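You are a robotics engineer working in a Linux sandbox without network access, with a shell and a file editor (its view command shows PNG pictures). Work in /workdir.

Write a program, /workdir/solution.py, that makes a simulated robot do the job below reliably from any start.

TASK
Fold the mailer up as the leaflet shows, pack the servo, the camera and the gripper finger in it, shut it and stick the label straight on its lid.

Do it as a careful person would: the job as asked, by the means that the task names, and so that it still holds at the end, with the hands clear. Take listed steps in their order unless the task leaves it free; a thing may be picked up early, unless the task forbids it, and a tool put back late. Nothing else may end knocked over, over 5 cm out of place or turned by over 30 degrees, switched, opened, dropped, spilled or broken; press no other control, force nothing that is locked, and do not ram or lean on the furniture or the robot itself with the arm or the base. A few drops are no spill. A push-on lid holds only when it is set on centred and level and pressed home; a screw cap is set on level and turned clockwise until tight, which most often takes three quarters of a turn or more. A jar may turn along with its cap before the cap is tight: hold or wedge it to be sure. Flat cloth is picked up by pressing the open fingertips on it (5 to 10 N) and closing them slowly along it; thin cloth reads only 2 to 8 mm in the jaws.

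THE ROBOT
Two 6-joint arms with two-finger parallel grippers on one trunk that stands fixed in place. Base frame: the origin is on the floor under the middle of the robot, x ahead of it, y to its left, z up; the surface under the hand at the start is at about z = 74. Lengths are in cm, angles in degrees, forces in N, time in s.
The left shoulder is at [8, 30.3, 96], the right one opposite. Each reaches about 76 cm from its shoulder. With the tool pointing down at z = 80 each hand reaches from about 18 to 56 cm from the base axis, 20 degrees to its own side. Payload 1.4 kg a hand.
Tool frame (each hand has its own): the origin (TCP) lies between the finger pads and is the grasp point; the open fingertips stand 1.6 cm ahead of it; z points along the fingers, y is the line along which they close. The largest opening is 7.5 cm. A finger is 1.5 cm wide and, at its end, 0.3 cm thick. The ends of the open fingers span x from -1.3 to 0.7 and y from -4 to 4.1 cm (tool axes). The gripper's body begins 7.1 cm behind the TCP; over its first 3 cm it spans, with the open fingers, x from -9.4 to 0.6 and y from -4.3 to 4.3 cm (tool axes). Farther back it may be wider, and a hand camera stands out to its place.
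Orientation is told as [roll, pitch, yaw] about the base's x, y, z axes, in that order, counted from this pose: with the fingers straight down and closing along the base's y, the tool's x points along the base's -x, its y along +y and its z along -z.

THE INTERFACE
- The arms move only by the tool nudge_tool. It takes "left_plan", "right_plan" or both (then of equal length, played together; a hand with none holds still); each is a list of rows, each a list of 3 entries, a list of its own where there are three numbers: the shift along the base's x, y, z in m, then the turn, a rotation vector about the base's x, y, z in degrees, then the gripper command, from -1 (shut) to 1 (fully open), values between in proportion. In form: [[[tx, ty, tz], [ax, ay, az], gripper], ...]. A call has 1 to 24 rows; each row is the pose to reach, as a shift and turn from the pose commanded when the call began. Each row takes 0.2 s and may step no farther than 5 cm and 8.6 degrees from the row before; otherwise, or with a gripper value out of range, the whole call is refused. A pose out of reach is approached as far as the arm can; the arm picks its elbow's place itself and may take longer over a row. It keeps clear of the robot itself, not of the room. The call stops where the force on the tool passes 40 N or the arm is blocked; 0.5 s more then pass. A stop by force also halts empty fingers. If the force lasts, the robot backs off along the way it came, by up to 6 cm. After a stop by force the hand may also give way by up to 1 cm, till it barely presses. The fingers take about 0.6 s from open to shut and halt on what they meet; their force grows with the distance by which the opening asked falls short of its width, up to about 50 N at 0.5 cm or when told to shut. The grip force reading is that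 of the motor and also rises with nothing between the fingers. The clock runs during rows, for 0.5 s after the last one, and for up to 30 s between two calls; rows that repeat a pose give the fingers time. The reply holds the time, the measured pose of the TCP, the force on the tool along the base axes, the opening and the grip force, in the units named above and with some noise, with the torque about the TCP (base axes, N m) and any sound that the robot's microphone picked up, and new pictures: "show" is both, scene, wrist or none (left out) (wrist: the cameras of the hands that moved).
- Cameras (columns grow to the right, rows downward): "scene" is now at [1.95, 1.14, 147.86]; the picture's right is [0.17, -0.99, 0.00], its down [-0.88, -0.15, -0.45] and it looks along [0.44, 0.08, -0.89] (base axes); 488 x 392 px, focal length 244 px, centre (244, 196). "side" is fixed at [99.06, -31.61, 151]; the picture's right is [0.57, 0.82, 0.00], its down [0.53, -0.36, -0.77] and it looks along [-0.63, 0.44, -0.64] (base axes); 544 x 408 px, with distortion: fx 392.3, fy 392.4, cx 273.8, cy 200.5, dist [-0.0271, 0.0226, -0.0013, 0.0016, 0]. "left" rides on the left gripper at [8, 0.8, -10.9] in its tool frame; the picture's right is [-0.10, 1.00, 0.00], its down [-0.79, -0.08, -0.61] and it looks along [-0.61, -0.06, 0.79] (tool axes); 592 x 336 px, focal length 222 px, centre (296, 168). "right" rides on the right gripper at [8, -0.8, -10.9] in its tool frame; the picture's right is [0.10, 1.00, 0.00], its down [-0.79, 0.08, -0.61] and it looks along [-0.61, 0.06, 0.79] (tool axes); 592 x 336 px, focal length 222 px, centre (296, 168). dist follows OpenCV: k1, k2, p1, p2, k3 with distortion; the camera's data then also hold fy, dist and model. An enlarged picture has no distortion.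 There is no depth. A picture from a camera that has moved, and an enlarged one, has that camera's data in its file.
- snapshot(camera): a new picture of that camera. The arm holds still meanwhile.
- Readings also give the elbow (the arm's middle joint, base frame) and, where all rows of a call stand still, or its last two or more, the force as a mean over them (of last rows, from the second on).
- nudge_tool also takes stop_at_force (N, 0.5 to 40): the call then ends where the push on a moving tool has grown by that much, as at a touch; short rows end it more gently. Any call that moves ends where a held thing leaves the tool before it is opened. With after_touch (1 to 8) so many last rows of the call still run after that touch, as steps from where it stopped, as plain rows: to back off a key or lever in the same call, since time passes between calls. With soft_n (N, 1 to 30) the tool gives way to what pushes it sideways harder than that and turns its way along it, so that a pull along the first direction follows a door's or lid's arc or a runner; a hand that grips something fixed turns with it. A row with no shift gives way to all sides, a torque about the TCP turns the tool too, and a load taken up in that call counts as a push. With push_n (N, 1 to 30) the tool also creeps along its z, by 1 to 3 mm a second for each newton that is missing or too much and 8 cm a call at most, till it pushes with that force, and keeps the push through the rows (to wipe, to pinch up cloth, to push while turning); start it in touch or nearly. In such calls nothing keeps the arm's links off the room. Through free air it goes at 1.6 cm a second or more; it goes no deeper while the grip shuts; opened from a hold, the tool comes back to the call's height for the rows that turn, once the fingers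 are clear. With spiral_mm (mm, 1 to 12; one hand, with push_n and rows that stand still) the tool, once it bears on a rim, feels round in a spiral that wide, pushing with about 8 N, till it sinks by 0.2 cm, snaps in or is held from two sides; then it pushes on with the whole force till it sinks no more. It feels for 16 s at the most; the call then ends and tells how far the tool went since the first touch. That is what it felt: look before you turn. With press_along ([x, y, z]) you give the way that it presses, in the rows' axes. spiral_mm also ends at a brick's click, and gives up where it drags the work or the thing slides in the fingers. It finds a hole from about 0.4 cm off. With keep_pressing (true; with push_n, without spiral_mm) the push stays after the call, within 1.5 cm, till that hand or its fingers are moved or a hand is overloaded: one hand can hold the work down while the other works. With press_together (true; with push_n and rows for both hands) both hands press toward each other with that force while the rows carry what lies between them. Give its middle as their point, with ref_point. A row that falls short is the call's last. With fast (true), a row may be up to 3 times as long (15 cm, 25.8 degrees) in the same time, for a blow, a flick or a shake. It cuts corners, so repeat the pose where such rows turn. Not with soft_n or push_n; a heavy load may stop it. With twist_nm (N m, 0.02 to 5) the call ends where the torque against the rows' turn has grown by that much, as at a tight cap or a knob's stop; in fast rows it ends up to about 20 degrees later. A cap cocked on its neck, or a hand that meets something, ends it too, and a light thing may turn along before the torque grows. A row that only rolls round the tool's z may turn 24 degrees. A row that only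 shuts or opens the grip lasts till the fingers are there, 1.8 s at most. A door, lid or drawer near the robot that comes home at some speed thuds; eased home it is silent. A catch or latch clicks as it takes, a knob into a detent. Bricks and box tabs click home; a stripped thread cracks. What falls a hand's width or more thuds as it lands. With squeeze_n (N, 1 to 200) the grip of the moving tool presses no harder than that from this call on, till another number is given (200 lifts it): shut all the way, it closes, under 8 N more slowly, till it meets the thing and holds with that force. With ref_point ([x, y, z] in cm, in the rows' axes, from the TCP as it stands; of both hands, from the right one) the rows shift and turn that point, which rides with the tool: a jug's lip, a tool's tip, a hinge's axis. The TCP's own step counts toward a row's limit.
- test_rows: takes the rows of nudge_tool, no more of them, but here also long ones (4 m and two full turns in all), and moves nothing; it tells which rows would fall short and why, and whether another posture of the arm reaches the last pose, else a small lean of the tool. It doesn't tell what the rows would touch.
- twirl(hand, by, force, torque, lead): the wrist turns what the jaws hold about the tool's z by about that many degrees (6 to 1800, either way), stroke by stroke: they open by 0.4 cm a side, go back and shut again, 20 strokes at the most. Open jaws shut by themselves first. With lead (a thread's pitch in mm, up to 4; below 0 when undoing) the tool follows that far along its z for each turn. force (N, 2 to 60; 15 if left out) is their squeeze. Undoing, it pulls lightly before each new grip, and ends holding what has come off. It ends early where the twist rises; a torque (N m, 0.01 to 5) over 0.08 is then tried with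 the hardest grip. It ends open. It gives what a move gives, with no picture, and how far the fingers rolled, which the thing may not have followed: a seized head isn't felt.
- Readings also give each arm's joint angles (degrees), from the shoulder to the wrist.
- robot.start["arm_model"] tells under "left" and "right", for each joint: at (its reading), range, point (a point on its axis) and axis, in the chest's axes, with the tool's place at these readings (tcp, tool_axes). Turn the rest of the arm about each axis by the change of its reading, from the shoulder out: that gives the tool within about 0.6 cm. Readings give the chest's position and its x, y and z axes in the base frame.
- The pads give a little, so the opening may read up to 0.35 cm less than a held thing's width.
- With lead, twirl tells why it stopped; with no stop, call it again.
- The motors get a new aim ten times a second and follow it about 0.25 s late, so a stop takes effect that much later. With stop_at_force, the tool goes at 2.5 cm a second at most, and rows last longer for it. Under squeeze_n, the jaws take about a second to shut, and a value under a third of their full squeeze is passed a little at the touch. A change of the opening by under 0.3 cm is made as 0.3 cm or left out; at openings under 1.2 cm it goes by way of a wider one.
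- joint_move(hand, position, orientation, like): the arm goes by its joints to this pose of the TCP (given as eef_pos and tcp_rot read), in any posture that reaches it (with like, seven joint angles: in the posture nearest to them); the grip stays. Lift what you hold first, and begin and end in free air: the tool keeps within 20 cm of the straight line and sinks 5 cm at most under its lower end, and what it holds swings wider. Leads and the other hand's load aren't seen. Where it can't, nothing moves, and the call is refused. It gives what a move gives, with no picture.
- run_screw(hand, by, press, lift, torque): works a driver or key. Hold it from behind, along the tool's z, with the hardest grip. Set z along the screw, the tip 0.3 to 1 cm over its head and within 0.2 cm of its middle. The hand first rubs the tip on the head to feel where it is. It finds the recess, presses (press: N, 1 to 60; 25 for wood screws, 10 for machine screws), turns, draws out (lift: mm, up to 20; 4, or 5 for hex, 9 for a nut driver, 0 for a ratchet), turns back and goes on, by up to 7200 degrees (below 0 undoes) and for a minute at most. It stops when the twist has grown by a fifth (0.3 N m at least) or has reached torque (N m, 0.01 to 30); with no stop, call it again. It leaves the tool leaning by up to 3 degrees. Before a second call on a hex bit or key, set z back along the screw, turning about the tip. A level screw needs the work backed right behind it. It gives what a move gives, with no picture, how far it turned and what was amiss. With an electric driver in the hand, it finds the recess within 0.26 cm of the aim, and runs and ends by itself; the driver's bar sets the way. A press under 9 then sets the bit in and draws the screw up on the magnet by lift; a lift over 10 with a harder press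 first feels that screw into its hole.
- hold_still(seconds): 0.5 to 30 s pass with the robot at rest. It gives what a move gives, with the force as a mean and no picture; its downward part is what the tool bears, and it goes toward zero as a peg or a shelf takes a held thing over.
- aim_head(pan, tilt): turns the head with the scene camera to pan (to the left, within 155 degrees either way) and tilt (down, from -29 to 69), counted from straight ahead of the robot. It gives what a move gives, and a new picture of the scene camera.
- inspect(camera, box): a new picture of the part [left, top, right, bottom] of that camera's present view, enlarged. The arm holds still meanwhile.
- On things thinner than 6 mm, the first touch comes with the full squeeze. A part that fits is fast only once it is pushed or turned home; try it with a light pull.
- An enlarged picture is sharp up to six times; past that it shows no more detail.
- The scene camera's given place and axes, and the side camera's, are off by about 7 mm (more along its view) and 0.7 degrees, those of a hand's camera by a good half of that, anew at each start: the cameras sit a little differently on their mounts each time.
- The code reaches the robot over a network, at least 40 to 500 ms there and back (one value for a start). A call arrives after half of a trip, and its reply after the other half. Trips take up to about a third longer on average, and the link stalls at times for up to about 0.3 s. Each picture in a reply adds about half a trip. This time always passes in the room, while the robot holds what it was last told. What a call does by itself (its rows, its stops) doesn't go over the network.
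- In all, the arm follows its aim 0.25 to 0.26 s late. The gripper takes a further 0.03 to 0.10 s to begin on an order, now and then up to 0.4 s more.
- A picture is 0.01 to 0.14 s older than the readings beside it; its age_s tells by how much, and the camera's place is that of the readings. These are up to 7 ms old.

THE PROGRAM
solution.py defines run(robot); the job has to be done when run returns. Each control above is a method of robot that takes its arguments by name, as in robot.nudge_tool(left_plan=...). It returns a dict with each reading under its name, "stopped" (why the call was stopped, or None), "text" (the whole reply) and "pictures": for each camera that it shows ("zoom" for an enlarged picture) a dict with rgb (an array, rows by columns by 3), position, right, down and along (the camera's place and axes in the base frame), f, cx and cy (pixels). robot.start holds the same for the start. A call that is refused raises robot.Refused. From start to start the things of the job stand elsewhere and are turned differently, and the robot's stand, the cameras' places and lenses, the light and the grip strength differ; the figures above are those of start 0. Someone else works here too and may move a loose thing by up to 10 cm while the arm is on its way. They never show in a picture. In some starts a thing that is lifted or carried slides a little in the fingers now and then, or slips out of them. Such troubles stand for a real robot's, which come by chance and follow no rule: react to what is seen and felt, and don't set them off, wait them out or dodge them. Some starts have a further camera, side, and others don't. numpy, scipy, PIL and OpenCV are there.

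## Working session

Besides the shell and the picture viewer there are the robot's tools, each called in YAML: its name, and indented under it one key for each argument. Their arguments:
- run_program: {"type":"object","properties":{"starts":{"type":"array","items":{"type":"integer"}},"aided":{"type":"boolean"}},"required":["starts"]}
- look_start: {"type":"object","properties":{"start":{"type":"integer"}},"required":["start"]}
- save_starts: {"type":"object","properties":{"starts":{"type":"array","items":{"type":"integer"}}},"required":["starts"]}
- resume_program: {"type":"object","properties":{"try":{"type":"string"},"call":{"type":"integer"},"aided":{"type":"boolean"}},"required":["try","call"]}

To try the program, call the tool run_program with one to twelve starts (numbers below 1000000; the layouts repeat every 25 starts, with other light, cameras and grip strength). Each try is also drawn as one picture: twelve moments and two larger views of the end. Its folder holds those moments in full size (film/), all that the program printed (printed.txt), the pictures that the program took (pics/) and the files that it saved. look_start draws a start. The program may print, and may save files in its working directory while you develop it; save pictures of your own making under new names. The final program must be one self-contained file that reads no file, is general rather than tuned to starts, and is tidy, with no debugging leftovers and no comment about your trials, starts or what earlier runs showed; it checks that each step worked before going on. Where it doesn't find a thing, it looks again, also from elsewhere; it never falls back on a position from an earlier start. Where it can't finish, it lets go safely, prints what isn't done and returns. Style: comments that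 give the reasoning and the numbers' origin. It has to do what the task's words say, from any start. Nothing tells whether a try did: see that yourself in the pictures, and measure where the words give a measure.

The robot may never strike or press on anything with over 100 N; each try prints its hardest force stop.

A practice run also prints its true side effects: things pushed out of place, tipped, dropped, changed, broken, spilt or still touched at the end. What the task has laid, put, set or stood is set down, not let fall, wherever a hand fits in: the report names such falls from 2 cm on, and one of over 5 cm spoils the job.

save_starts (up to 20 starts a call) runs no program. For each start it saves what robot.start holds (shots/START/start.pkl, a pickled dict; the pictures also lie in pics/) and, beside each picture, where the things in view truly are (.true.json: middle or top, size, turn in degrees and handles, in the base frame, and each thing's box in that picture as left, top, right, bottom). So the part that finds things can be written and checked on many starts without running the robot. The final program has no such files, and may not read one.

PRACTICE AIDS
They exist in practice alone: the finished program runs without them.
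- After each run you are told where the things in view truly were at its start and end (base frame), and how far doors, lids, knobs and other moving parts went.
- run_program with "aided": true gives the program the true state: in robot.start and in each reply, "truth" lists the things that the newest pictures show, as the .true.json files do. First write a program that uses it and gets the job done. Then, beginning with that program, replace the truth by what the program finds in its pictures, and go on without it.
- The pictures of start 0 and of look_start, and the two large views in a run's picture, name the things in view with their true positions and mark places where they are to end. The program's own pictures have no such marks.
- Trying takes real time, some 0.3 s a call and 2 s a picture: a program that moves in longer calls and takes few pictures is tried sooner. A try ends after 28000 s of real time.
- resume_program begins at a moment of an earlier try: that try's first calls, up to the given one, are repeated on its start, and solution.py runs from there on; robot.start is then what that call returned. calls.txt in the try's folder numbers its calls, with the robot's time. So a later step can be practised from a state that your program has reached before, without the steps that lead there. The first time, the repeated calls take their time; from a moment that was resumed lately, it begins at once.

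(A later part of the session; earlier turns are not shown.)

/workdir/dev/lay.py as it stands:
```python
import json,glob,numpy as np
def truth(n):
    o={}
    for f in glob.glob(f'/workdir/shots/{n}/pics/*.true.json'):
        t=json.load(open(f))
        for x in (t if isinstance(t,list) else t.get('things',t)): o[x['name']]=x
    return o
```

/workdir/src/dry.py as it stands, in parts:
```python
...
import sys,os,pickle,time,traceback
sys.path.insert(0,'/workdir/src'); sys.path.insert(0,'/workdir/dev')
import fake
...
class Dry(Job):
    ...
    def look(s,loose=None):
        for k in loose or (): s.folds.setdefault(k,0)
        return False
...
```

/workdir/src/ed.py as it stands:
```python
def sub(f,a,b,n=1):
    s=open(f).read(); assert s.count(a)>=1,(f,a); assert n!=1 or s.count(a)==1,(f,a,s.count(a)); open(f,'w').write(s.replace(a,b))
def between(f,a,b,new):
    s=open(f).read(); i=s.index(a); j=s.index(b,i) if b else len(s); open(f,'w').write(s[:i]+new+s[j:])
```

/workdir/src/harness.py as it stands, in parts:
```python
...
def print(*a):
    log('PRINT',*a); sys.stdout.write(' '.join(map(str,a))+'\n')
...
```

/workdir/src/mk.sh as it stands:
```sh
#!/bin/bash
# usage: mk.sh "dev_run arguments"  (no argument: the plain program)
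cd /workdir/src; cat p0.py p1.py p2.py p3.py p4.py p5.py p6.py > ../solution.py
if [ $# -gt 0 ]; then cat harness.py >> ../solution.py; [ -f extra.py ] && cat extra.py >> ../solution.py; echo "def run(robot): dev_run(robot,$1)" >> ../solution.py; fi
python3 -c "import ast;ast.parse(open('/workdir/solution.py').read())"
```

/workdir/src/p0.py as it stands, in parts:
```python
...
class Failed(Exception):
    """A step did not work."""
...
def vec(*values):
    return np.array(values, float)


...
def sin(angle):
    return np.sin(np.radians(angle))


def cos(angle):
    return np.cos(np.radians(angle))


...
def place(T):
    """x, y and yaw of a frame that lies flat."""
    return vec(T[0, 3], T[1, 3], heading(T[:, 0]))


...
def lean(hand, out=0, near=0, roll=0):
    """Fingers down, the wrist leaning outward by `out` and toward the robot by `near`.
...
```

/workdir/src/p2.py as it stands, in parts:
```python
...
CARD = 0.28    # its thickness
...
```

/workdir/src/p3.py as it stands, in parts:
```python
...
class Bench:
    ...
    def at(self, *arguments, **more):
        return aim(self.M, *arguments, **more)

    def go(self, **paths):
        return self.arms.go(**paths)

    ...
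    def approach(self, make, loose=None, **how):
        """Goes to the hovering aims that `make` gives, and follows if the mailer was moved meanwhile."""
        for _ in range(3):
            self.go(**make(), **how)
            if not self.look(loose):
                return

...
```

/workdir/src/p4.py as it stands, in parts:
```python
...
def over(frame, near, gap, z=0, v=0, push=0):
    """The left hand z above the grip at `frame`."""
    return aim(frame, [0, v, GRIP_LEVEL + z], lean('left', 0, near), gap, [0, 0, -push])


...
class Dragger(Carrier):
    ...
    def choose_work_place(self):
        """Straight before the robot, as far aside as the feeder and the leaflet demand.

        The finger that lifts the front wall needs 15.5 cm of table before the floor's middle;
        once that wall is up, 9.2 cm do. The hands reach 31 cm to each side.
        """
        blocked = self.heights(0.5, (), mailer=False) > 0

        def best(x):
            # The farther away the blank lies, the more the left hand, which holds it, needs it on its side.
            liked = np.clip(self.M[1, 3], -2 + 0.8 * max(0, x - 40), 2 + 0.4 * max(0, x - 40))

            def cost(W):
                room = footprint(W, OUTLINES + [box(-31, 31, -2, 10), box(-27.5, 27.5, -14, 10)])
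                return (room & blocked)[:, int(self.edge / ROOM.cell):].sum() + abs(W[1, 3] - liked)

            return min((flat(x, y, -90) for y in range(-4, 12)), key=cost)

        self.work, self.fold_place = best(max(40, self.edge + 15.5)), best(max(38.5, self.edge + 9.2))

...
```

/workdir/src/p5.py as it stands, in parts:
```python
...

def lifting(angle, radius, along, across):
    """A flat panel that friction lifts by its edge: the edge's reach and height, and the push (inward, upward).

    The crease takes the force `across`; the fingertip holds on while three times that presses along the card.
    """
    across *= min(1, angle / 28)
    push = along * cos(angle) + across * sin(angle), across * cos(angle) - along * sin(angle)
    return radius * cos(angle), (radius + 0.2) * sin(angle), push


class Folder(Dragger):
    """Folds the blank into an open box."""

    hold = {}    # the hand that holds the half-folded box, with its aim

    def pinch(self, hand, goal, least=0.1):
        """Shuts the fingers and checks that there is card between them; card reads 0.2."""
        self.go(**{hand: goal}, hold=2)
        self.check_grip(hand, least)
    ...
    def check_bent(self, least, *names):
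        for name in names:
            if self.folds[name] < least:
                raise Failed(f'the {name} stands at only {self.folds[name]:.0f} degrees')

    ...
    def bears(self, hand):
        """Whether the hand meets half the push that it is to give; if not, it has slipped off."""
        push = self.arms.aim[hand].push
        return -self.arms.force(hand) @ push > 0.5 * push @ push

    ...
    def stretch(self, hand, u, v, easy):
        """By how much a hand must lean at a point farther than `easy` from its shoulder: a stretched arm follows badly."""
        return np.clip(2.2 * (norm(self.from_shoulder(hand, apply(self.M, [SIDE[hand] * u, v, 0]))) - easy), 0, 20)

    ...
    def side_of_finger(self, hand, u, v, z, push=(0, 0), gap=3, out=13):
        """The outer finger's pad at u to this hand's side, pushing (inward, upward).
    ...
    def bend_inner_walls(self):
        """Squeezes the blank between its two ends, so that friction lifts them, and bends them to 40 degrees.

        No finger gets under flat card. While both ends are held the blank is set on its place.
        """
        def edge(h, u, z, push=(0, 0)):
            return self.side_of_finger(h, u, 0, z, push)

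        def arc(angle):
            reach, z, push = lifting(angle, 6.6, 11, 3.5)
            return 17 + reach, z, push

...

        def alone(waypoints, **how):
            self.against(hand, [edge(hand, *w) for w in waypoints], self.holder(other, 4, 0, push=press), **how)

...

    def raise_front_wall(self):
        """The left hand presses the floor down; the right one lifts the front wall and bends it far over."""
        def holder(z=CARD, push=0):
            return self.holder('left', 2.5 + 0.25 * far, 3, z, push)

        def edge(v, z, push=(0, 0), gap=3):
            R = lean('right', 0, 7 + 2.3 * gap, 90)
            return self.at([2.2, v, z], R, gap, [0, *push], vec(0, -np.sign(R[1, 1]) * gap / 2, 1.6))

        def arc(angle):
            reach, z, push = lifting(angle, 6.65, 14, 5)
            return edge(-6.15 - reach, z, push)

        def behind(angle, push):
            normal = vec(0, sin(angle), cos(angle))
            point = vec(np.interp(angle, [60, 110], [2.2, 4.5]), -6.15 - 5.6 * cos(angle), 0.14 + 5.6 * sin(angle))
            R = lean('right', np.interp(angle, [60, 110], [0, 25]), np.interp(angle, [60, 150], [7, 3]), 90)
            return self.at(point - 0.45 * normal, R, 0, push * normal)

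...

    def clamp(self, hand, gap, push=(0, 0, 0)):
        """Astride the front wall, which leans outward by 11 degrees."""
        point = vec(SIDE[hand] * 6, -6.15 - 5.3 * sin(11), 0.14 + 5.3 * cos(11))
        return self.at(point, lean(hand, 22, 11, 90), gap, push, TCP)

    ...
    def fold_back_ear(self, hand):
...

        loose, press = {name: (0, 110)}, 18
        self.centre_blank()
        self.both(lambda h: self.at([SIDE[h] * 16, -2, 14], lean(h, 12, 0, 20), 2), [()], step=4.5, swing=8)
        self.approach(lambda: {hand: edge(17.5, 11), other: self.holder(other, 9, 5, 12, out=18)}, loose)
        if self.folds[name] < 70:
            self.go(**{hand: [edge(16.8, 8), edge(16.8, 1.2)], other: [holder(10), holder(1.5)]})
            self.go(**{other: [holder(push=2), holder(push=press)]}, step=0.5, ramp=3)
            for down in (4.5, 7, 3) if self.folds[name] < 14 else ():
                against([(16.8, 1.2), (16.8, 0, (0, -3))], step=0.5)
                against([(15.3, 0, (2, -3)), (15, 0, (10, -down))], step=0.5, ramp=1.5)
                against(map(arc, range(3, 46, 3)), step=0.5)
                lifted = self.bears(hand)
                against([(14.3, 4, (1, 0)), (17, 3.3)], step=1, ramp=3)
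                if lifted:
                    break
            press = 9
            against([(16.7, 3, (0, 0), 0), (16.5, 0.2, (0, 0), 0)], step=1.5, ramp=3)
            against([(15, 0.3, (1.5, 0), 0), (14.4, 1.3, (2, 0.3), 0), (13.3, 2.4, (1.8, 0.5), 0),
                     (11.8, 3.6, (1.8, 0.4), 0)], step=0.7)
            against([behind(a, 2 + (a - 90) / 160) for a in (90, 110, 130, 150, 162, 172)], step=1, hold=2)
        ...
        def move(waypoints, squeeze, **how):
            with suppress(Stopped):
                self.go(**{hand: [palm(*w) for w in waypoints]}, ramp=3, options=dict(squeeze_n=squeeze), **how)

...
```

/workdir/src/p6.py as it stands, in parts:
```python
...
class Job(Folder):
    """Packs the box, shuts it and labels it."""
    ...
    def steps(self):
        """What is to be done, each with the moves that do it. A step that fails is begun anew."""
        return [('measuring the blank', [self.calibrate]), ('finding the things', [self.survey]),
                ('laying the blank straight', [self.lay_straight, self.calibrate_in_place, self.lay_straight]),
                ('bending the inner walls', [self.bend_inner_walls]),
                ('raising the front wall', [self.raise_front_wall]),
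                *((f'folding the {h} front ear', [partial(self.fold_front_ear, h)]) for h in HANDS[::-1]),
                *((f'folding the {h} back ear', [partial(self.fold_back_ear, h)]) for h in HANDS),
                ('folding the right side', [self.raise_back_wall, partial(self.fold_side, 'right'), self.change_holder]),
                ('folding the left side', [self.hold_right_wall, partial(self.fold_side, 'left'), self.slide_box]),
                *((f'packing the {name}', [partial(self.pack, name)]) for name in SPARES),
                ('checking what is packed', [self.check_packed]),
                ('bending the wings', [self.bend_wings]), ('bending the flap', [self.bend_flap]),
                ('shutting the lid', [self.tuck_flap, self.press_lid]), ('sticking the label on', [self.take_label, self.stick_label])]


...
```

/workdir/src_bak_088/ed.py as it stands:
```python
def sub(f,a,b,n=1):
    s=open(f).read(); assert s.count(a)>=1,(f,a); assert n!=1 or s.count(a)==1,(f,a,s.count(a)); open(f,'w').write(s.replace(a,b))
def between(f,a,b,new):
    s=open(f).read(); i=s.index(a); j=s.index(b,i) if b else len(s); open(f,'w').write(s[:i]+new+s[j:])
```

resume_program:
  try: "088_start166"
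  call: 98
  aided: true

```text
start 166: the program ran to its end; ended at 204 s after 20 calls; force stops 0; side effects: spares box is still touched; spares box front is still touched; picture: runs/095_start166/film.png
truly, at the start (base frame, cm): mailer middle [47.6, -10.9, 74.1], turned -113.0 degrees; servo middle [41.4, 41.0, 74.9], turned 12.0 degrees; mailer inside top [48.0, -11.1, 74.3], turned -113.0 degrees; camera middle [39.4, 15.8, 74.9], turned 131.0 degrees; gripper finger middle [53.7, 34.1, 74.9], turned -50.0 degrees; label middle [56.3, -36.9, 81.5], turned -120.0 degrees; mailer right inner wall middle [39.7, -30.0, 74.1], turned to 0.0 degrees (shut 90.0, open 0.0); mailer right wall top middle [41.1, -26.6, 74.1], turned to 0.0 degrees (shut 90.0, open 0.0); mailer left front ear middle [43.6, 4.0, 74.1], turned to -0.0 degrees (shut 90.0, open 0.0); mailer right outer wall middle [42.5, -23.1, 74.1], turned to 0.0 degrees (shut 90.0, open 0.0); mailer right front ear middle [34.2, -18.6, 74.1], turned to -0.0 degrees (shut 90.0, open 0.0); mailer right back ear middle [51.6, -25.8, 74.1], turned to 0.0 degrees (shut 90.0, open 0.0); mailer front wall middle [38.8, -7.3, 74.1], turned to 0.0 degrees (shut 90.0, open 0.0); label feeder middle [60.0, -39.0, 77.7], turned -120.0 degrees; mailer left wall top middle [54.1, 4.8, 74.1], turned to 0.0 degrees (shut 90.0, open 0.0); mailer left inner wall middle [55.6, 8.2, 74.1], turned to 0.0 degrees (shut 90.0, open 0.0)
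truly, at the end (base frame, cm): mailer middle [46.8, 1.9, 74.1], turned -88.0 degrees; servo middle [41.4, 41.0, 74.9], turned 12.0 degrees; mailer inside top [47.2, 1.9, 74.3], turned -88.0 degrees; camera middle [35.5, 33.7, 74.9], turned -150.0 degrees; gripper finger middle [53.7, 34.1, 74.9], turned -50.0 degrees; label middle [56.3, -36.9, 81.5], turned -120.0 degrees; mailer front wall middle [37.3, 1.6, 74.4], turned to 4.4 degrees (shut 90.0, open 0.0); mailer left outer wall middle [46.3, 15.2, 74.2], turned to 0.8 degrees (shut 90.0, open 0.0); mailer back wall middle [56.3, 2.2, 74.1], turned to 0.0 degrees (shut 90.0, open 0.0); mailer left back ear middle [55.8, 14.5, 74.2], turned to 0.3 degrees (shut 90.0, open 0.0); mailer right front ear middle [37.8, -10.7, 74.4], turned to 0.2 degrees (shut 90.0, open 0.0); mailer left wall top middle [46.2, 18.9, 74.2], turned to 0.6 degrees (shut 90.0, open 0.0); mailer left front ear middle [37.0, 13.8, 74.4], turned to 0.2 degrees (shut 90.0, open 0.0); mailer left inner wall middle [46.1, 21.9, 76.3], turned to 36.5 degrees (shut 90.0, open 0.0); mailer right outer wall middle [47.2, -11.3, 74.2], turned to 1.1 degrees (shut 90.0, open 0.0); mailer lid middle [65.7, 2.5, 74.2], turned to -0.0 degrees (shut 90.0, open 0.0)
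truly, parts that move: mailer right inner wall turns from 90 (shut) to 0 (open) degrees: 0 at the start, 0 to 50.5 on the way, 50.5 at the end; mailer right wall top turns from 90 (shut) to 0 (open) degrees: 0 at the start, 0 to 1.3 on the way, 1.3 at the end; mailer left front ear turns from 90 (shut) to 0 (open) degrees: -0 at the start, -0 to 0.2 on the way, 0.2 at the end; mailer right outer wall turns from 90 (shut) to 0 (open) degrees: 0 at the start, 0 to 1.5 on the way, 1.1 at the end; mailer right front ear turns from 90 (shut) to 0 (open) degrees: -0 at the start, -0 to 0.2 on the way, 0.2 at the end; mailer right back ear turns from 90 (shut) to 0 (open) degrees: 0 at the start, 0 to 0 on the way, 0 at the end; mailer front wall turns from 90 (shut) to 0 (open) degrees: 0 at the start, 0 to 4.4 on the way, 4.4 at the end; mailer left wall top turns from 90 (shut) to 0 (open) degrees: 0 at the start, 0 to 1.2 on the way, 0.6 at the end
```

```bash
cd /workdir; d=$(ls -dt runs/* | head -1); cut -c1-165 $d/log.txt; cd $d; python3 -c "
import cv2,glob,numpy as np
f=sorted(glob.glob('z*.png')); print(f); I=[cv2.resize(cv2.imread(x),(592,336)) for x in f]; I+=[I[0]*0]*(6-len(I)); cv2.imwrite('/tmp/a.png',np.vstack([np.hstack(I[i:i+2]) for i in (0,2,4)]))"
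```

```text
RESUME ('088_start166', (4, 0), 'front', 5) 0.09999999999999432
=== special 20:18:21
edge 29.5
99   l[-3.7,2.9,10.1] e[0.2,-0.1,0.1] F[-1,-3,0] g00 r[2.1,-12.9,12.1] e[-0.1,0.1,0.1] F[2,-2,0] g3.01  MAI(46.0,1.9,0.2,-91) SER(41.4,41.0,0.9,12) CAM(35.5,33.7,0.9
100 LOOK [ 45.4   1.8 -90.6] err [-0.6 -0.1  0.4] n 141  {'F': 0}
101   l[-3.9,2.7,1.4] e[0,-0.3,-0.1] F[1,0,0] g00 r[2.3,-14.3,1.1] e[0.1,-0.1,-0.1] F[0,-1,0] g3.01  
102   l[-4.3,2.5,0] e[-0.4,-0.5,-0.3] F[0,0,18] g00  
103   l[-4.2,2.5,0] e[-0.4,-0.5,-0.3] F[0,-1,17] g00 r[2.3,-14.4,0.3] e[0.1,-0.2,0.3] F[0,0,6] g2.99  
106   l[-4.1,2.4,-0.1] e[-0.2,-0.6,-0.3] F[0,2,17] g00 r[2.4,-13.3,0.3] e[0.2,-0.3,0.3] F[2,-4,4] g3.01  
107   l[-4.0,2.1,-0.1] e[-0.1,-0.9,-0.4] F[1,3,17] g00 r[2.2,-12.3,0.4] e[0,0.5,0.4] F[-1,-5,5] g3.06  
108   l[-3.9,1.8,-0.2] e[0,-1.2,-0.5] F[0,7,18] g00 r[2.4,-12.0,0.5] e[0.2,0.8,0.5] F[3,-14,5] g3.10  
110   l[-3.9,1.8,-0.2] e[-0.1,-1.2,-0.5] F[0,7,17] g00 r[2.4,-12.0,0.5] e[0.2,0.8,0.5] F[1,-13,5] g3.12  
111   l[-4.0,1.9,-0.2] e[-0.1,-1.1,-0.5] F[-1,8,17] g00 r[2.6,-11.7,0.6] e[0.4,1.1,0.6] F[2,-11,1] g3.10  
F 0.6
112   l[-4.1,1.9,-0.2] e[-0.2,-1.1,-0.5] F[-1,7,16] g00 r[2.8,-11.4,0.7] e[0.6,1.4,0.5] F[3,-12,-1] g3.10 a[3,-1,0]  MAI(46.6,1.9,0.1,-89) 
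F 1.0
114   l[-4.1,1.9,-0.2] e[-0.3,-1.1,-0.5] F[1,6,16] g00 r[2.8,-11.2,0.9] e[0.6,1.6,0.4] F[0,-9,-1] g3.10 a[3,-2,0]  
F 1.8
115   l[-4.1,1.9,-0.2] e[-0.3,-1.1,-0.5] F[0,7,16] g00 r[2.8,-11.2,0.9] e[0.6,1.6,0.2] F[0,-9,-1] g3.10 a[3,-2,0]  
F 1.8
117   l[-4.1,1.9,-0.2] e[-0.3,-1.1,-0.5] F[-1,7,17] g00 r[2.9,-11.2,1.0] e[0.7,1.5,0] F[3,-11,0] g3.10 a[3,-2,0]  F=3 
F 3.3
118   l[-4.1,1.9,-0.2] e[-0.3,-1.1,-0.5] F[-1,6,17] g00 r[2.8,-11.2,1.2] e[0.6,1.5,-0.2] F[2,-10,-1] g3.10 a[3,-2,0]  
F 4.4
=== end 20:19:12
['z104_righta.png', 'z_a.png', 'z_b.png', 'z_c2.png', 'z_c6.png']
```

View /tmp/a.png

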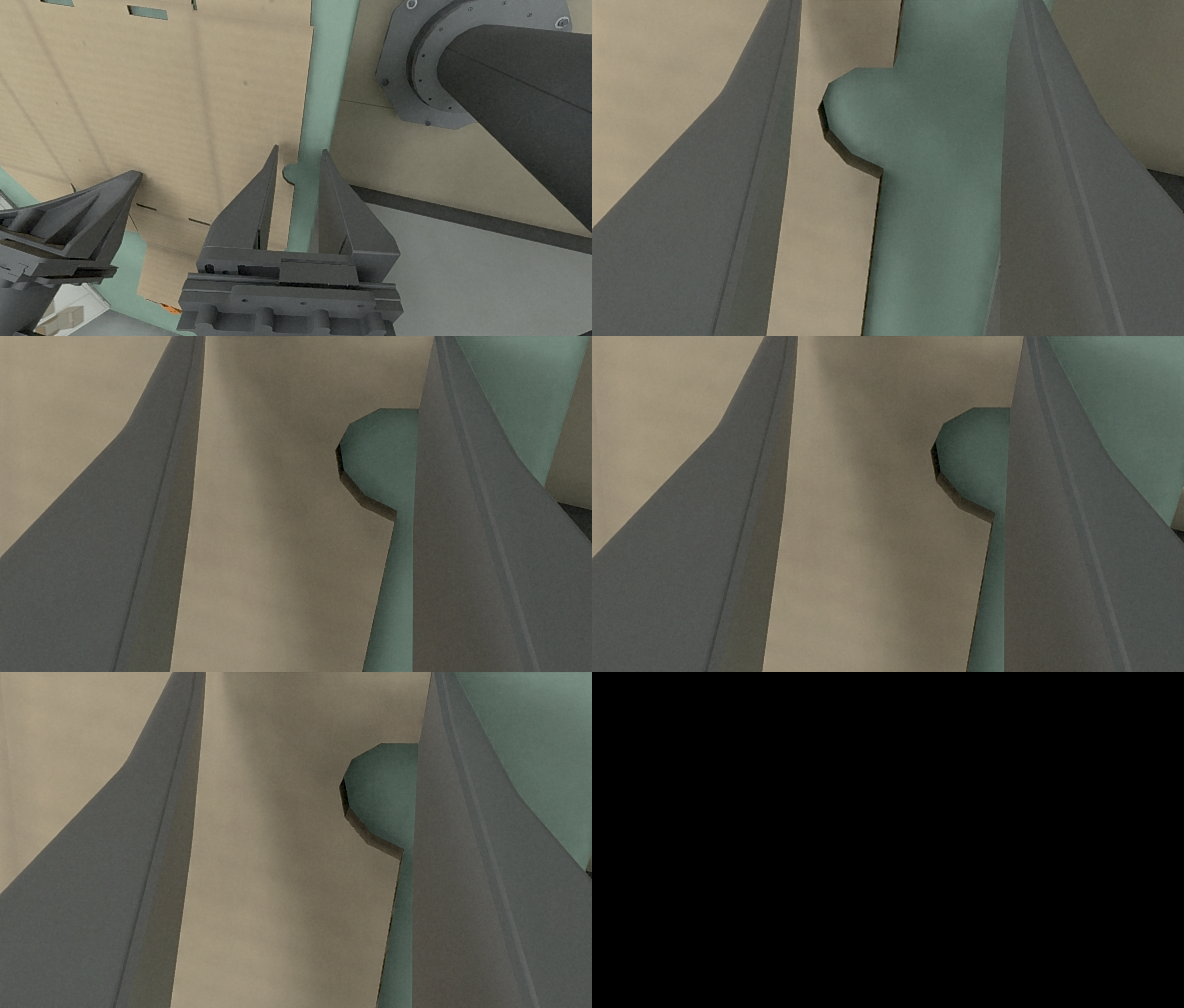

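```bash
cd /workdir/src; cat > /tmp/e3.py <<'E'
import sys; sys.path.insert(0,'/workdir/src')
from ed import *
f='p5.py'
between(f,"def lifting(angle","class Folder",'''def lifting(crease, radius, along, across):
    """Waypoints (distance from the floor's middle, height, push (inward, upward)) that lift a flat panel to 45 degrees.

    No finger gets under flat card, so friction has to lift it by its edge: the crease takes the force
    `across`, and the pad holds on while about three times that presses along the card. The finger leaves
    the table slowly, or it would jump over the edge.
    """
    edge = crease + radius
    waypoints = [(edge + 1.4, 1.2), (edge + 1.4, 0, (0, -3)), (edge + 0.3, 0, (2, -3)),
                 *((edge, 0, (along, -down)) for down in (4, 3, 2, 2, 1.3, 0.6))]
    for angle in (0, 1, 2, 3, 4.5, 6, 8, 10, *range(12, 46, 3)):
        bend = across * min(1, angle / 28)
        push = along * cos(angle) + bend * sin(angle), bend * cos(angle) - along * sin(angle)
        waypoints.append((crease + radius * cos(angle), (radius + 0.2) * sin(angle), push))
    return waypoints


''')
between(f,"        \"\"\"Squeezes the blank between its two ends","        def alone(waypoints",'''        """Squeezes the blank between its two ends, so that they rise, and bends them to 40 degrees.

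        While both ends are held, at 21 degrees, the blank is set on its place.
        """
        def edge(h, u, z, push=(0, 0)):
            return self.side_of_finger(h, u, 0, z, push)

        def lift(move):
            way = [(25.6, 1.2), (25.6, 0, (0, -3)), *lifting(17, 6.6, 11, 3.5)[2:]]
            move(way[:-8], step=0.5, ramp=1.5)
            if move is squeeze:
                self.M = self.work
                move([way[-9]], step=1, swing=2)
            move(way[-8:], step=0.5)
            move([(22.5, 4.4, (2, 0)), (25.4, 4)], step=1)

''')
between(f,"    def raise_front_wall","    def clamp",'''    def front_edge(self, u, reach, z, push=(0, 0), gap=3):
        """The right hand's nearer finger before the front wall's edge, pushing (inward, upward)."""
        R = lean('right', 0, 7 + 2 * gap, 90)
        return self.at([u, -reach, z], R, gap, [0, *push], vec(0, -np.sign(R[1, 1]) * gap / 2, 1.6))

    def lift_front_wall(self):
        """The left hand presses the floor down in line with the right one, which lifts the front wall's edge.

        17 N, with a lean against half the push, are as much as the left shoulder gives.
        """
        def holder(z=0, push=0):
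            return self.at([u, 2.5, CARD + 0.25 + z], lean('left', 25, self.stretch('left', -u, 2.5, 46), 90), 0, [0, 0, -push])

        def against(waypoints, **how):
            self.against('right', [self.front_edge(u, *w) for w in waypoints], holder(push=17), 0.57, **how)

        # Beside the notch in the wall's middle, on the side that both arms reach best.
        u, loose = 2.4 if self.M[1, 3] > 4 else -2.4, {'front': (0, 90)}
        for along in (13, 14.5, 11.5, 13):
            self.approach(lambda: dict(left=holder(10), right=self.front_edge(u, 13, 12)), loose)
            if self.folds['front'] > 9:
                return
            self.go(left=holder(1.2), right=[self.front_edge(u, 14.2, z) for z in (8, 1.2)])
            self.go(left=[holder(push=2), holder(push=17)], step=0.5, ramp=3)
            against(lifting(6.15, 6.65, along, 5), step=0.5, ramp=1.5)
            against([(11.6, 4.4, (2, 0)), (14.2, 3.8)], step=1, ramp=3)
            self.go(left=holder(), ramp=5)
        raise Failed('the front wall does not lift')

    def raise_front_wall(self):
        """The left hand presses the floor down; the right one gets under the front wall and bends it far over."""
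        def holder(z=CARD, push=0):
            return self.holder('left', 2.5 + 0.25 * far, 3, z, push)

        def behind(angle, push):
            normal = vec(0, sin(angle), cos(angle))
            point = vec(np.interp(angle, [60, 110], [2.2, 4.5]), -6.15 - 5.6 * cos(angle), 0.14 + 5.6 * sin(angle))
            R = lean('right', np.interp(angle, [60, 110], [0, 25]), np.interp(angle, [60, 150], [7, 3]), 90)
            return self.at(point - 0.45 * normal, R, 0, push * normal)

        def against(path, **how):
            self.against('right', path, holder(push=16), 0.7, **how)

        edge = partial(self.front_edge, 2.2, gap=0)
        loose, far = {'front': (0, 90)}, max(0, self.M[0, 3] - 40)
        self.go(left=holder(10), right=edge(14, 12), swing=8)
        if self.folds['front'] < 60:
            self.go(left=holder(1.5), right=[edge(14, 8), edge(14, 1.5)])
            self.go(left=[holder(push=2), holder(push=16)], right=edge(13.7, 0, (0, -1)), step=0.5, ramp=3)
            against([edge(13, 0, (3, -1)), edge(12.7, 0.9, (5, 0.5)), edge(11.7, 2.5, (4.5, 1.5)),
                     edge(10.4, 3.8, (4, 1.5))], step=0.7)
            against([behind(a, np.interp(a, [65, 135, 150], [3.3, 4.5, 9])) for a in (65, 90, 115, 135, 148)],
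                    step=1.2, hold=2)
            against([behind(a, f) for a, f in ((135, 3), (110, 1.5), (85, 0), (65, 0))], step=2)
            self.folds['front'] = 78
        self.go(right=self.at([9, -10, 12], lean('right', 20, 5, 90), 0), left=[holder(), holder(10)], ramp=5)
        self.look(loose)
        self.check_bent(60, 'front')
        self.folds['front'] = 78

''')
between(f,"        def arc(angle):\n            reach, z, push = lifting(angle, 5.55","        def behind(angle, push):\n            return (9.49","")
between(f,"            for down in (4.5, 7, 3)","                lifted = self.bears(hand)",'''            for along in (10, 8, 12) if self.folds[name] < 14 else ():
                against([(16.8, 1.2), (16.8, 0, (0, -3)), *lifting(9.49, 5.55, along, 2)[2:]], step=0.5, ramp=1.5)
''')
sub('p6.py',"[self.raise_front_wall]","[self.lift_front_wall, self.raise_front_wall]")
sub('p4.py',"needs 15.5 cm of table","needs 16 cm of table")
sub('p4.py',"self.edge + 15.5","self.edge + 16")
# tidy: the way down to the edge is the caller's
sub(f,'''    waypoints = [(edge + 1.4, 1.2), (edge + 1.4, 0, (0, -3)), (edge + 0.3, 0, (2, -3)),
''','''    waypoints = [(edge + room, 1.2), (edge + room, 0, (0, -3)), (edge + 0.3, 0, (2, -3)),
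''')
sub(f,"def lifting(crease, radius, along, across):","def lifting(crease, radius, along, across, room=1.8):")
sub(f,"[(25.6, 1.2), (25.6, 0, (0, -3)), *lifting(17, 6.6, 11, 3.5)[2:]]","lifting(17, 6.6, 11, 3.5)")
sub(f,"[(16.8, 1.2), (16.8, 0, (0, -3)), *lifting(9.49, 5.55, along, 2)[2:]]","lifting(9.49, 5.55, along, 2)")
sub(f,"lifting(6.15, 6.65, along, 5)","lifting(6.15, 6.65, along, 5, 1.3)")
E
python3 /tmp/e3.py; ./mk.sh "resume=[('088_start161',(7,0),None,9),('088_start166',(4,0),None,5)],tries=1"; cat dry.py
```

```text
# kinematic dry run of the whole job with vision replaced by the truth: dry.py layouts [-v] [-u until]
import sys,os,pickle,time,traceback
sys.path.insert(0,'/workdir/src'); sys.path.insert(0,'/workdir/dev')
import fake
from lay import truth
from scipy.spatial import cKDTree
exec(''.join(open(f'/workdir/src/p{i}.py').read() for i in range(7)))
EDGES=[19.5,20,30,20,21,21,20.5,22,21.5,18,19,18,19.5,19,27,20.5,31.5,20,19.5,19,25,21,25.5,18.5,24.5]
verbose='-v' in sys.argv; until=int(sys.argv[sys.argv.index('-u')+1]) if '-u' in sys.argv else 99
class Dry(Job):
    def calibrate(s,*a):
        if a: return s.park()
        T=s.T; s.M=flat(*T['mailer']['centre'][:2],T['mailer']['yaw']); s.park()
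    def survey(s):
        T=s.T; s.edge=EDGES[s.n]; s.spares={k:flat(*T[k]['centre'][:2],T[k]['yaw']) for k in SPARES}; s.label=flat(*T['label']['centre'][:2],T['label']['yaw'],81.5)
        s.fixtures[:,:31]=PLATE
        v=View(s.arms.robot.start['pictures']['scene']); c=v.from_above(ROOM); P=ROOM.points()
        # leaflet: white cells at the back left, extended to the left
        w=cv2.morphologyEx((c['silver']&(c['white'])&(P[...,0]>50)&(P[...,1]>5)).astype(np.uint8),cv2.MORPH_OPEN,np.ones((3,3)))
        x,y=LEAF[s.n]; s.fixtures*=0; s.raise_fixtures((P[...,0]>x)&(P[...,1]>y)|(P[...,1]>YMAX[s.n]))
    def look(s,loose=None):
        for k in loose or (): s.folds.setdefault(k,0)
        return False
    def find_spare(s,*a): pass
    def find_label(s): pass
    def snap(s,c): pass
    def zoom(s,*a): pass
    def check_grip(s,*a): pass
    def check_packed(s): pass
    def look_at_lid(s):
        s.go(right=s.arms.by_joints('right', s.at([21, -4, 19], lean('right', 14, 12, 90), 7.5), WRIST_DOWN)); return s.folds['lid']>60
    def check_follows(s,*a,**k): pass
    def set_aside(s,name,k):
        was=place(s.spares[name]); Job.set_aside(s,name,k); print('   aside',name,was,'->',place(s.spares[name]))
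    def stroke(s,route):
        was=place(s.M); Job.stroke(s,route); print('   stroke',was,'->',place(s.M))
    def take(s,name,way,**k):
        s.cur=name; print('   take',name,way); return Job.take(s,name,way)
    def seat_inner_wall(s,h):
        s.click=True; Job.seat_inner_wall(s,h)
LEAF={0:(58,10),1:(60,12),2:(73,13),3:(59,14),4:(62,9),5:(64,21),6:(60,2),7:(62,14),8:(63,2),9:(55,11),10:(57,18),11:(55,0),12:(60,11),13:(58,6),14:(69,11),15:(61,8),16:(73,10),17:(58,0),18:(59,11),19:(58,9),20:(66,14),21:(61,7),22:(67,18),23:(57,21),24:(66,13)}
YMAX=[62,58,55,63,56,70,50,60,49,59,67,48,60,52,59,54,57,48,58,57,63,54,66,70,61]
spot_spare=lambda v,name,lo,hi:(3.5,J.spares[name])
fit_label=lambda v,f,r:(f,1)
spot_held_label=lambda v,f:(f,1)
CLOUD=[]
for o in OUTLINES:
    g=np.stack(np.meshgrid(np.arange(o[:,0].min(),o[:,0].max()+.01,.4),np.arange(o[:,1].min(),o[:,1].max()+.01,.4)),-1).reshape(-1,2)
    CLOUD.append(raised(np.array([p for p in g if cv2.pointPolygonTest(o.astype(np.float32),tuple(map(float,p)),True)>-0.02]),.14))
def watch(h,parts,T,gap):
    out=[]
    if J.label is None: return out
    H=J.heights(0,(),mailer=False)
    for k,p in parts.items():
        u=ROOM.at(H,p); d=(p[:,2]-TABLE-u)[(u>0)&(u!=PLATE)]
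        if len(d) and d.min()<0.3 and k not in('upper',): out.append((f'{h[0]} {k}-fixture',d.min()))
        if k not in('fa','fb') and p[:,2].min()<TABLE+1 and k!='upper': out.append((f'{h[0]} {k}-table',p[:,2].min()-TABLE))
    if verbose:
        pts=np.vstack([apply(F,c) for F,c in zip(folded(J.M,J.folds),CLOUD)]); ids=np.concatenate([[i]*len(c) for i,c in enumerate(CLOUD)]); tree=cKDTree(pts)
        for k,p in parts.items():
            if k in('fa','fb'): p=p[np.linalg.norm(p-apply(T,[0,0,1.6]),axis=1)>3+gap/2]
            d,i=tree.query(p,distance_upper_bound=0.5)
            if d.min()<0.5: out.append((f'{h[0]} {k}-{list(PANELS)[ids[i[d.argmin()]]]}',d.min()))
    return out
for n in eval(sys.argv[1]):
    R=fake.Fake(n); R.watch=watch; R.check='-q' not in sys.argv; J=Dry(R); J.T=truth(n); J.n=n; print('#### layout',n)
    if '-r' in sys.argv: R.rec=[]
    call=J.arms.call
    def c(name,**k):
        r=call(name,**k); J.arms.heard+='click'
        if getattr(J,'cur',None) and r['left_finger_gap']<0.1: J.arms.reply=dict(r,left_finger_gap=3)
        return r
    J.arms.call=c
    try:
        for i,(what,step) in enumerate(J.steps()):
            if i>=until: break
            R.what=what
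            if verbose or R.check: print('  =',what,R.n,round(R.r['t']))
            for m in step: m()
        print('   ok',R.n,round(R.r['t']),'work',place(J.work))
    except Failed as e: print('   FAILED',what,e,[f.name for f in traceback.extract_tb(e.__traceback__)][1:-3],traceback.extract_tb(e.__traceback__)[-5].line if len(traceback.extract_tb(e.__traceback__))>4 else '')
    if '-r' in sys.argv: pickle.dump(R.rec,open('/tmp/rec.pkl','wb'))
```

```bash
cd /workdir/src; python3 - <<'E'
from ed import *
sub('dry.py',"    def seat_inner_wall(s,h):","""    def against(s,*a,**k):
        Job.against(s,*a,**k)
        if s.folds.get('front')==0: s.folds['front']=15
    def bears(s,h): return True
    def seat_inner_wall(s,h):""")
E
timeout 550 python3 dry.py "[0,16,22]" -u 9 2>&1 | grep -v "take\|aside\|stroke" | cut -c1-200
```

```text
#### layout 0
  = measuring the blank 0 0
  = finding the things 1 2
  = laying the blank straight 1 2
   7 [r fb-fixture -1.5]
   8 [r fb-fixture -4.5] [r body-fixture -0.8]
  = bending the inner walls 17 28
   18 [r fa-fixture -0.8] [r fb-fixture -4.7]
   19 [r fa-fixture -4.6] [r fb-fixture -8.1] [r body-fixture -0.7]
   23 [r fb-fixture -3.7] [r fa-fixture -0.6]
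   29 [r fa-fixture -4.7] [r fb-fixture -6.6]
   31 [r fa-fixture -5.8] [r fb-fixture -7.7] [r body-fixture 0.1]
   32 [r fb-fixture -2.2]
  = raising the front wall 33 69
   34 [hands body-body 1.9] [hands fore-w4 2.2]
   35 [hands fore-w4 2.7]
   37 [hands body-fb 0.1] [hands fb-fb 0.1] [hands body-fa 0.0]
   38 [hands motor-fb 0.1] [hands body-fa 0.1] [hands fore-motor 0.1] [hands w5-fb 0.0]
   39 [hands motor-fb 0.1] [hands fore-w5 0.3]
   41 [hands fore-w4 2.3]
   42 [hands fore-w5 2.5]
   44 [hands cam-body 2.8] [l body-table 0.4]
   45 [hands cam-body 2.4] [l body-table -0.6] [hands cam-fb 1.7] [hands cam-fa 2.3]
   46 [l body-table -0.5]
   47 [l body-table -0.3]
  = folding the right front ear 48 109
  = folding the left front ear 61 133
  = folding the left back ear 74 156
  = folding the right back ear 86 187
   ok 98 216 work [ 40.   2. -90.]
#### layout 16
  = measuring the blank 0 0
  = finding the things 1 2
  = laying the blank straight 1 2
  = bending the inner walls 28 43
  = raising the front wall 44 83
   45 [hands body-body 0.4] [hands fore-w4 0.3]
   46 [hands fore-w5 0.4] [hands fore-w4 2.1]
   47 [hands fore-w4 1.2] [hands fore-w5 0.3]
   48 [hands fore-w5 0.1] [l body-table -0.5] [hands body-fb 0.1] [hands body-fa 0.1] [hands motor-body 0.1] [hands w5-body 0.0] [hands w5-fa 0.0]
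   49 [hands w5-fb 0.0] [l body-table -0.6] [hands motor-fa 0.1] [hands w5-fa 0.0] [hands fore-w5 0.1] [hands w4-body 0.1] [hands w4-motor 0.0]
   50 [hands w4-fb 0.1] [l body-table -0.0] [hands w4-body 0.1] [hands fore-w5 0.4]
   51 [hands fore-w5 0.2]
   52 [hands fore-w5 0.1]
   53 [hands fore-w5 0.1]
   55 [l body-table -0.2]
   56 [l body-table -1.3]
   57 [l body-table -1.2]
   58 [l body-table -0.9]
  = folding the right front ear 59 123
  = folding the left front ear 72 149
  = folding the left back ear 85 171
  = folding the right back ear 97 202
   ok 109 232 work [ 47.5   1.  -90. ]
#### layout 22
  = measuring the blank 0 0
  = finding the things 1 1
  = laying the blank straight 1 1
  = bending the inner walls 43 67
  = raising the front wall 59 108
   60 [hands body-body 2.2] [hands fore-w4 1.6]
   61 [hands fore-w4 1.9]
   63 [hands fore-w4 2.9] [hands body-fb 0.0] [hands fb-fa 0.1] [hands body-fa 0.1]
   64 [hands body-fa 0.0] [hands motor-fa 0.0] [hands motor-fb 0.1] [hands w5-fb 0.0] [hands fore-motor 0.1]
   65 [hands motor-fb 0.1] [hands fore-w5 0.2] [hands fore-w4 2.3]
   66 [hands fore-w4 2.4]
   67 [hands fore-w4 1.7]
   68 [hands fore-w4 1.9] [hands fore-w5 2.4]
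   70 [l body-table 0.8]
   71 [hands cam-body 2.4] [l body-table -0.3] [hands cam-fa 1.8] [hands cam-fb 2.5]
   72 [l body-table -0.1]
   73 [l body-table 0.1]
  = folding the right front ear 74 148
  = folding the left front ear 87 173
  = folding the left back ear 100 195
   104 [r body-table 0.7]
   105 [r body-table 0.7]
   107 [r body-table 0.7]
  = folding the right back ear 112 226
   ok 124 256 work [ 41.5   9.  -90. ]
```

resume_program:
  try: "088_start166"
  call: 98
  aided: true

```text
start 166: the program ran to its end; ended at 186 s after 3 calls; force stops 0; side effects: none; picture: runs/096_start166/film.png
truly, at the start (base frame, cm): mailer middle [47.6, -10.9, 74.1], turned -113.0 degrees; servo middle [41.4, 41.0, 74.9], turned 12.0 degrees; mailer inside top [48.0, -11.1, 74.3], turned -113.0 degrees; camera middle [39.4, 15.8, 74.9], turned 131.0 degrees; gripper finger middle [53.7, 34.1, 74.9], turned -50.0 degrees; label middle [56.3, -36.9, 81.5], turned -120.0 degrees; mailer right inner wall middle [39.7, -30.0, 74.1], turned to 0.0 degrees (shut 90.0, open 0.0); mailer right wall top middle [41.1, -26.6, 74.1], turned to 0.0 degrees (shut 90.0, open 0.0); mailer left front ear middle [43.6, 4.0, 74.1], turned to -0.0 degrees (shut 90.0, open 0.0); mailer right outer wall middle [42.5, -23.1, 74.1], turned to 0.0 degrees (shut 90.0, open 0.0); mailer right front ear middle [34.2, -18.6, 74.1], turned to -0.0 degrees (shut 90.0, open 0.0); mailer right back ear middle [51.6, -25.8, 74.1], turned to 0.0 degrees (shut 90.0, open 0.0); mailer front wall middle [38.8, -7.3, 74.1], turned to 0.0 degrees (shut 90.0, open 0.0); label feeder middle [60.0, -39.0, 77.7], turned -120.0 degrees; mailer left wall top middle [54.1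, 4.8, 74.1], turned to 0.0 degrees (shut 90.0, open 0.0); mailer left inner wall middle [55.6, 8.2, 74.1], turned to 0.0 degrees (shut 90.0, open 0.0)
truly, at the end (base frame, cm): mailer middle [46.0, 1.9, 74.2], turned -91.0 degrees; servo middle [41.4, 41.0, 74.9], turned 12.0 degrees; mailer inside top [46.4, 1.9, 74.3], turned -91.0 degrees; camera middle [35.5, 33.7, 74.9], turned -150.0 degrees; gripper finger middle [53.7, 34.1, 74.9], turned -50.0 degrees; label middle [56.3, -36.9, 81.5], turned -120.0 degrees; mailer right front ear middle [36.5, -10.3, 74.2], turned to 0.0 degrees (shut 90.0, open 0.0); mailer back wall middle [55.6, 1.8, 74.2], turned to -0.0 degrees (shut 90.0, open 0.0); mailer left outer wall middle [46.2, 15.1, 74.2], turned to 0.5 degrees (shut 90.0, open 0.0); mailer front wall middle [36.5, 2.0, 74.2], turned to 0.1 degrees (shut 90.0, open 0.0); mailer right outer wall middle [45.9, -11.4, 74.2], turned to 1.5 degrees (shut 90.0, open 0.0); mailer left back ear middle [55.6, 14.0, 74.2], turned to 0.2 degrees (shut 90.0, open 0.0); mailer right inner wall middle [45.8, -17.4, 77.1], turned to 50.5 degrees (shut 90.0, open 0.0); mailer left wall top middle [46.2, 18.9, 74.2], turned to 1.2 degrees (shut 90.0, open 0.0); mailer right wall top middle [45.8, -15.1, 74.3], turned to 1.3 degrees (shut 90.0, open 0.0); mailer left front ear middle [36.7, 14.2, 74.2], turned to 0.0 degrees (shut 90.0, open 0.0)
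truly, parts that move: mailer right inner wall turns from 90 (shut) to 0 (open) degrees: 0 at the start, 0 to 50.5 on the way, 50.5 at the end; mailer right wall top turns from 90 (shut) to 0 (open) degrees: 0 at the start, 0 to 1.3 on the way, 1.3 at the end; mailer left front ear turns from 90 (shut) to 0 (open) degrees: -0 at the start, -0 to -0 on the way, 0 at the end; mailer right outer wall turns from 90 (shut) to 0 (open) degrees: 0 at the start, 0 to 1.5 on the way, 1.5 at the end; mailer right front ear turns from 90 (shut) to 0 (open) degrees: -0 at the start, -0 to -0 on the way, 0 at the end; mailer right back ear turns from 90 (shut) to 0 (open) degrees: 0 at the start, 0 to 0 on the way, 0 at the end; mailer front wall turns from 90 (shut) to 0 (open) degrees: 0 at the start, 0 to 0.1 on the way, 0.1 at the end; mailer left wall top turns from 90 (shut) to 0 (open) degrees: 0 at the start, 0 to 1.2 on the way, 1.2 at the end
STOP Stopped('a move ended early: out of reach')
```

```bash
cd /workdir; d=$(ls -dt runs/* | head -1); cut -c1-165 $d/log.txt
```

```text
RESUME ('088_start166', (4, 0), None, 5) 0.09999999999999432
=== 4,0 raising the front wall call 98 t 0 20:23:04
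101   l[-3.1,1.3,10] e[0,0,0] F[0,0,-1] g00 r[7.7,-6.9,11.7] e[0,0,0] F[-1,1,0] g3.01  MAI(46.0,1.9,0.2,-91) SER(41.4,41.0,0.9,12) CAM(35.5,33.7,0.9,-150) GRI(53.7,3
FAILED Stopped('a move ended early: out of reach')

PRINT STOP Stopped('a move ended early: out of reach')
STATE Rfe=0 B=-0 Lo=0 F=0 Ro=2 Lbe=0 Ri=50 Lt=1 Rt=1 Lfe=0
```

```bash
cd /workdir; cat dev/fake.py; python3 - <<'E'
import sys; sys.path.insert(0,'/workdir/dev')
from lay import truth
for n in (0,5,10,22,23): T=truth(n); print(n,T['label']['centre'],T['label']['yaw'],T['mailer']['centre'])
E
```

```text
0 [41.7, -27.7, 81.5] -99.0 [29.7, 6.8, 74.1]
5 [39.1, -31.7, 81.5] -76.0 [34.2, 8.1, 74.1]
10 [28.5, -27.2, 81.5] -120.0 [32.6, 8.5, 74.1]
22 [48.4, -27.1, 81.5] -126.0 [44.3, 1.7, 74.1]
23 [39.7, -29.2, 81.5] -92.0 [42.8, 10.3, 74.1]cat: dev/fake.py: No such file or directory
```

```bash
cd /workdir; cat src/fake.py; grep -n "FEEDER\b.*=\|^LABEL.*=" src/p2.py
```

```text
# kinematic stand-in for the robot: checks reach, hand-hand and hand-body clearance
import sys,pickle,os,runpy,json,glob,numpy as np
sys.path.insert(0,'/workdir/dev')
from base import *
import hand
from lay import truth
np.set_printoptions(legacy='1.25',suppress=True,precision=1,linewidth=200)
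class Fake:
    class Refused(Exception): pass
    def __init__(s,n):
        s.start=pickle.load(open(f'/workdir/shots/{n}/start.pkl','rb')); s.start['truth']=list(truth(n).values()); s.r=dict(s.start); s.r['text']=''; s.n=0; s.fake=n
        s.ch={h:Chain(s.start['arm_model'][h],np.array(s.start['chest position'])) for h in HANDS}
        s.T={h:pose(s.r[h+'_eef_pos'],from_rpy(s.r[h+'_tcp_rot'])) for h in HANDS}
        s.q={h:np.array(s.r[h+'_joint angles'])[[0,1,3,4,5,6]] for h in HANDS}; s.watch=None; s.check=True
    def nudge_tool(s,left_plan=None,right_plan=None,**k):
        s.r=dict(s.r); s.n+=1; T0=dict(s.T); N=len(left_plan or right_plan); worst={}
        for i in range(N):
            for h,pl in (('left',left_plan),('right',right_plan)):
                if pl is None: continue
                d,a,g=pl[i]; T=pose(T0[h][:3,3]+100*np.array(d),from_rotvec(a)@T0[h][:3,:3]); q,e=s.ch[h].solve(T,s.q[h])
                if e>0.1: print('ROW SHORT',s.n,h,i,T[:3,3].round(1),q.round(0),e)
                s.T[h],s.q[h]=T,q
                s.r[h+'_eef_pos']=T[:3,3].tolist(); s.r[h+'_tcp_rot']=to_rpy(T[:3,:3]).tolist(); s.r[h+'_joint angles']=np.insert(q,2,0).tolist(); s.r[h+'_finger_gap']=3.75*(g+1)
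            if hasattr(s,'__dict__') and 'rec' in s.__dict__: s.rec.append((s.what,s.n,dict(s.T),dict(s.q),{h:s.r[h+'_finger_gap'] for h in HANDS}))
            if s.check and (N-1-i)%3==0:
                A={h:hand.arm(h,s.q[h],s.r[h+'_finger_gap']) for h in HANDS}; found=[]
                if np.linalg.norm(s.T['left'][:3,3]-s.T['right'][:3,3])<45:
                    d=hand.dist(A['left'],A['right'])
                    if d[0]<3: found.append((f'hands {d[1]}-{d[2]}',d[0]))
                for h,pl in (('left',left_plan),('right',right_plan)):
                    if pl is None: continue
                    for kp,p in A[h].items():
                        db=np.hypot(np.maximum(p[:,0]-15,0),np.maximum(p[:,2]-89.5,0)).min()
                        if db<1 and kp not in('upper','fore'): found.append((f'{h[0]} {kp}-beam',db))
                    m=np.minimum(s.q[h]-s.ch[h].range[:,0],s.ch[h].range[:,1]-s.q[h])
                    if s.q[h][2]<50: found.append((f'{h[0]} elbow',s.q[h][2]))
                    if m.min()<5: found.append((f'{h[0]} J{m.argmin()+1}',m.min()))
                    if s.watch: found+=s.watch(h,A[h],s.T[h],s.r[h+'_finger_gap'])
                for kk,d in found: worst[kk]=min(worst.get(kk,99),d)
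        if worst: print('  ',s.n,' '.join(f'[{k} {d:.1f}]' for k,d in worst.items()))
        s.r['t']+=0.5+0.2*N
        return s.r
    def __getattr__(s,n):
        if n.startswith('__'): raise AttributeError(n)
        def f(**k):
            s.n+=1; r=dict(s.r); r['pictures']=dict(s.start['pictures'],zoom=s.start['pictures']['scene']); return r
        return f
if __name__=='__main__':
    os.makedirs('/tmp/dry',exist_ok=True); os.chdir('/tmp/dry')
    R=Fake(int(sys.argv[1])); runpy.run_path('/workdir/solution.py')['run'](R); print('dry ok',R.r['t'])
374:LABEL_LEVEL = TABLE + 7.5
375:LABEL = box(-3, 3, -4, 4)             # its free end, at -y, overhangs the feeder
376:FEEDER = box(-6, 6, -1.7, 10.2)       # in the label's frame
```

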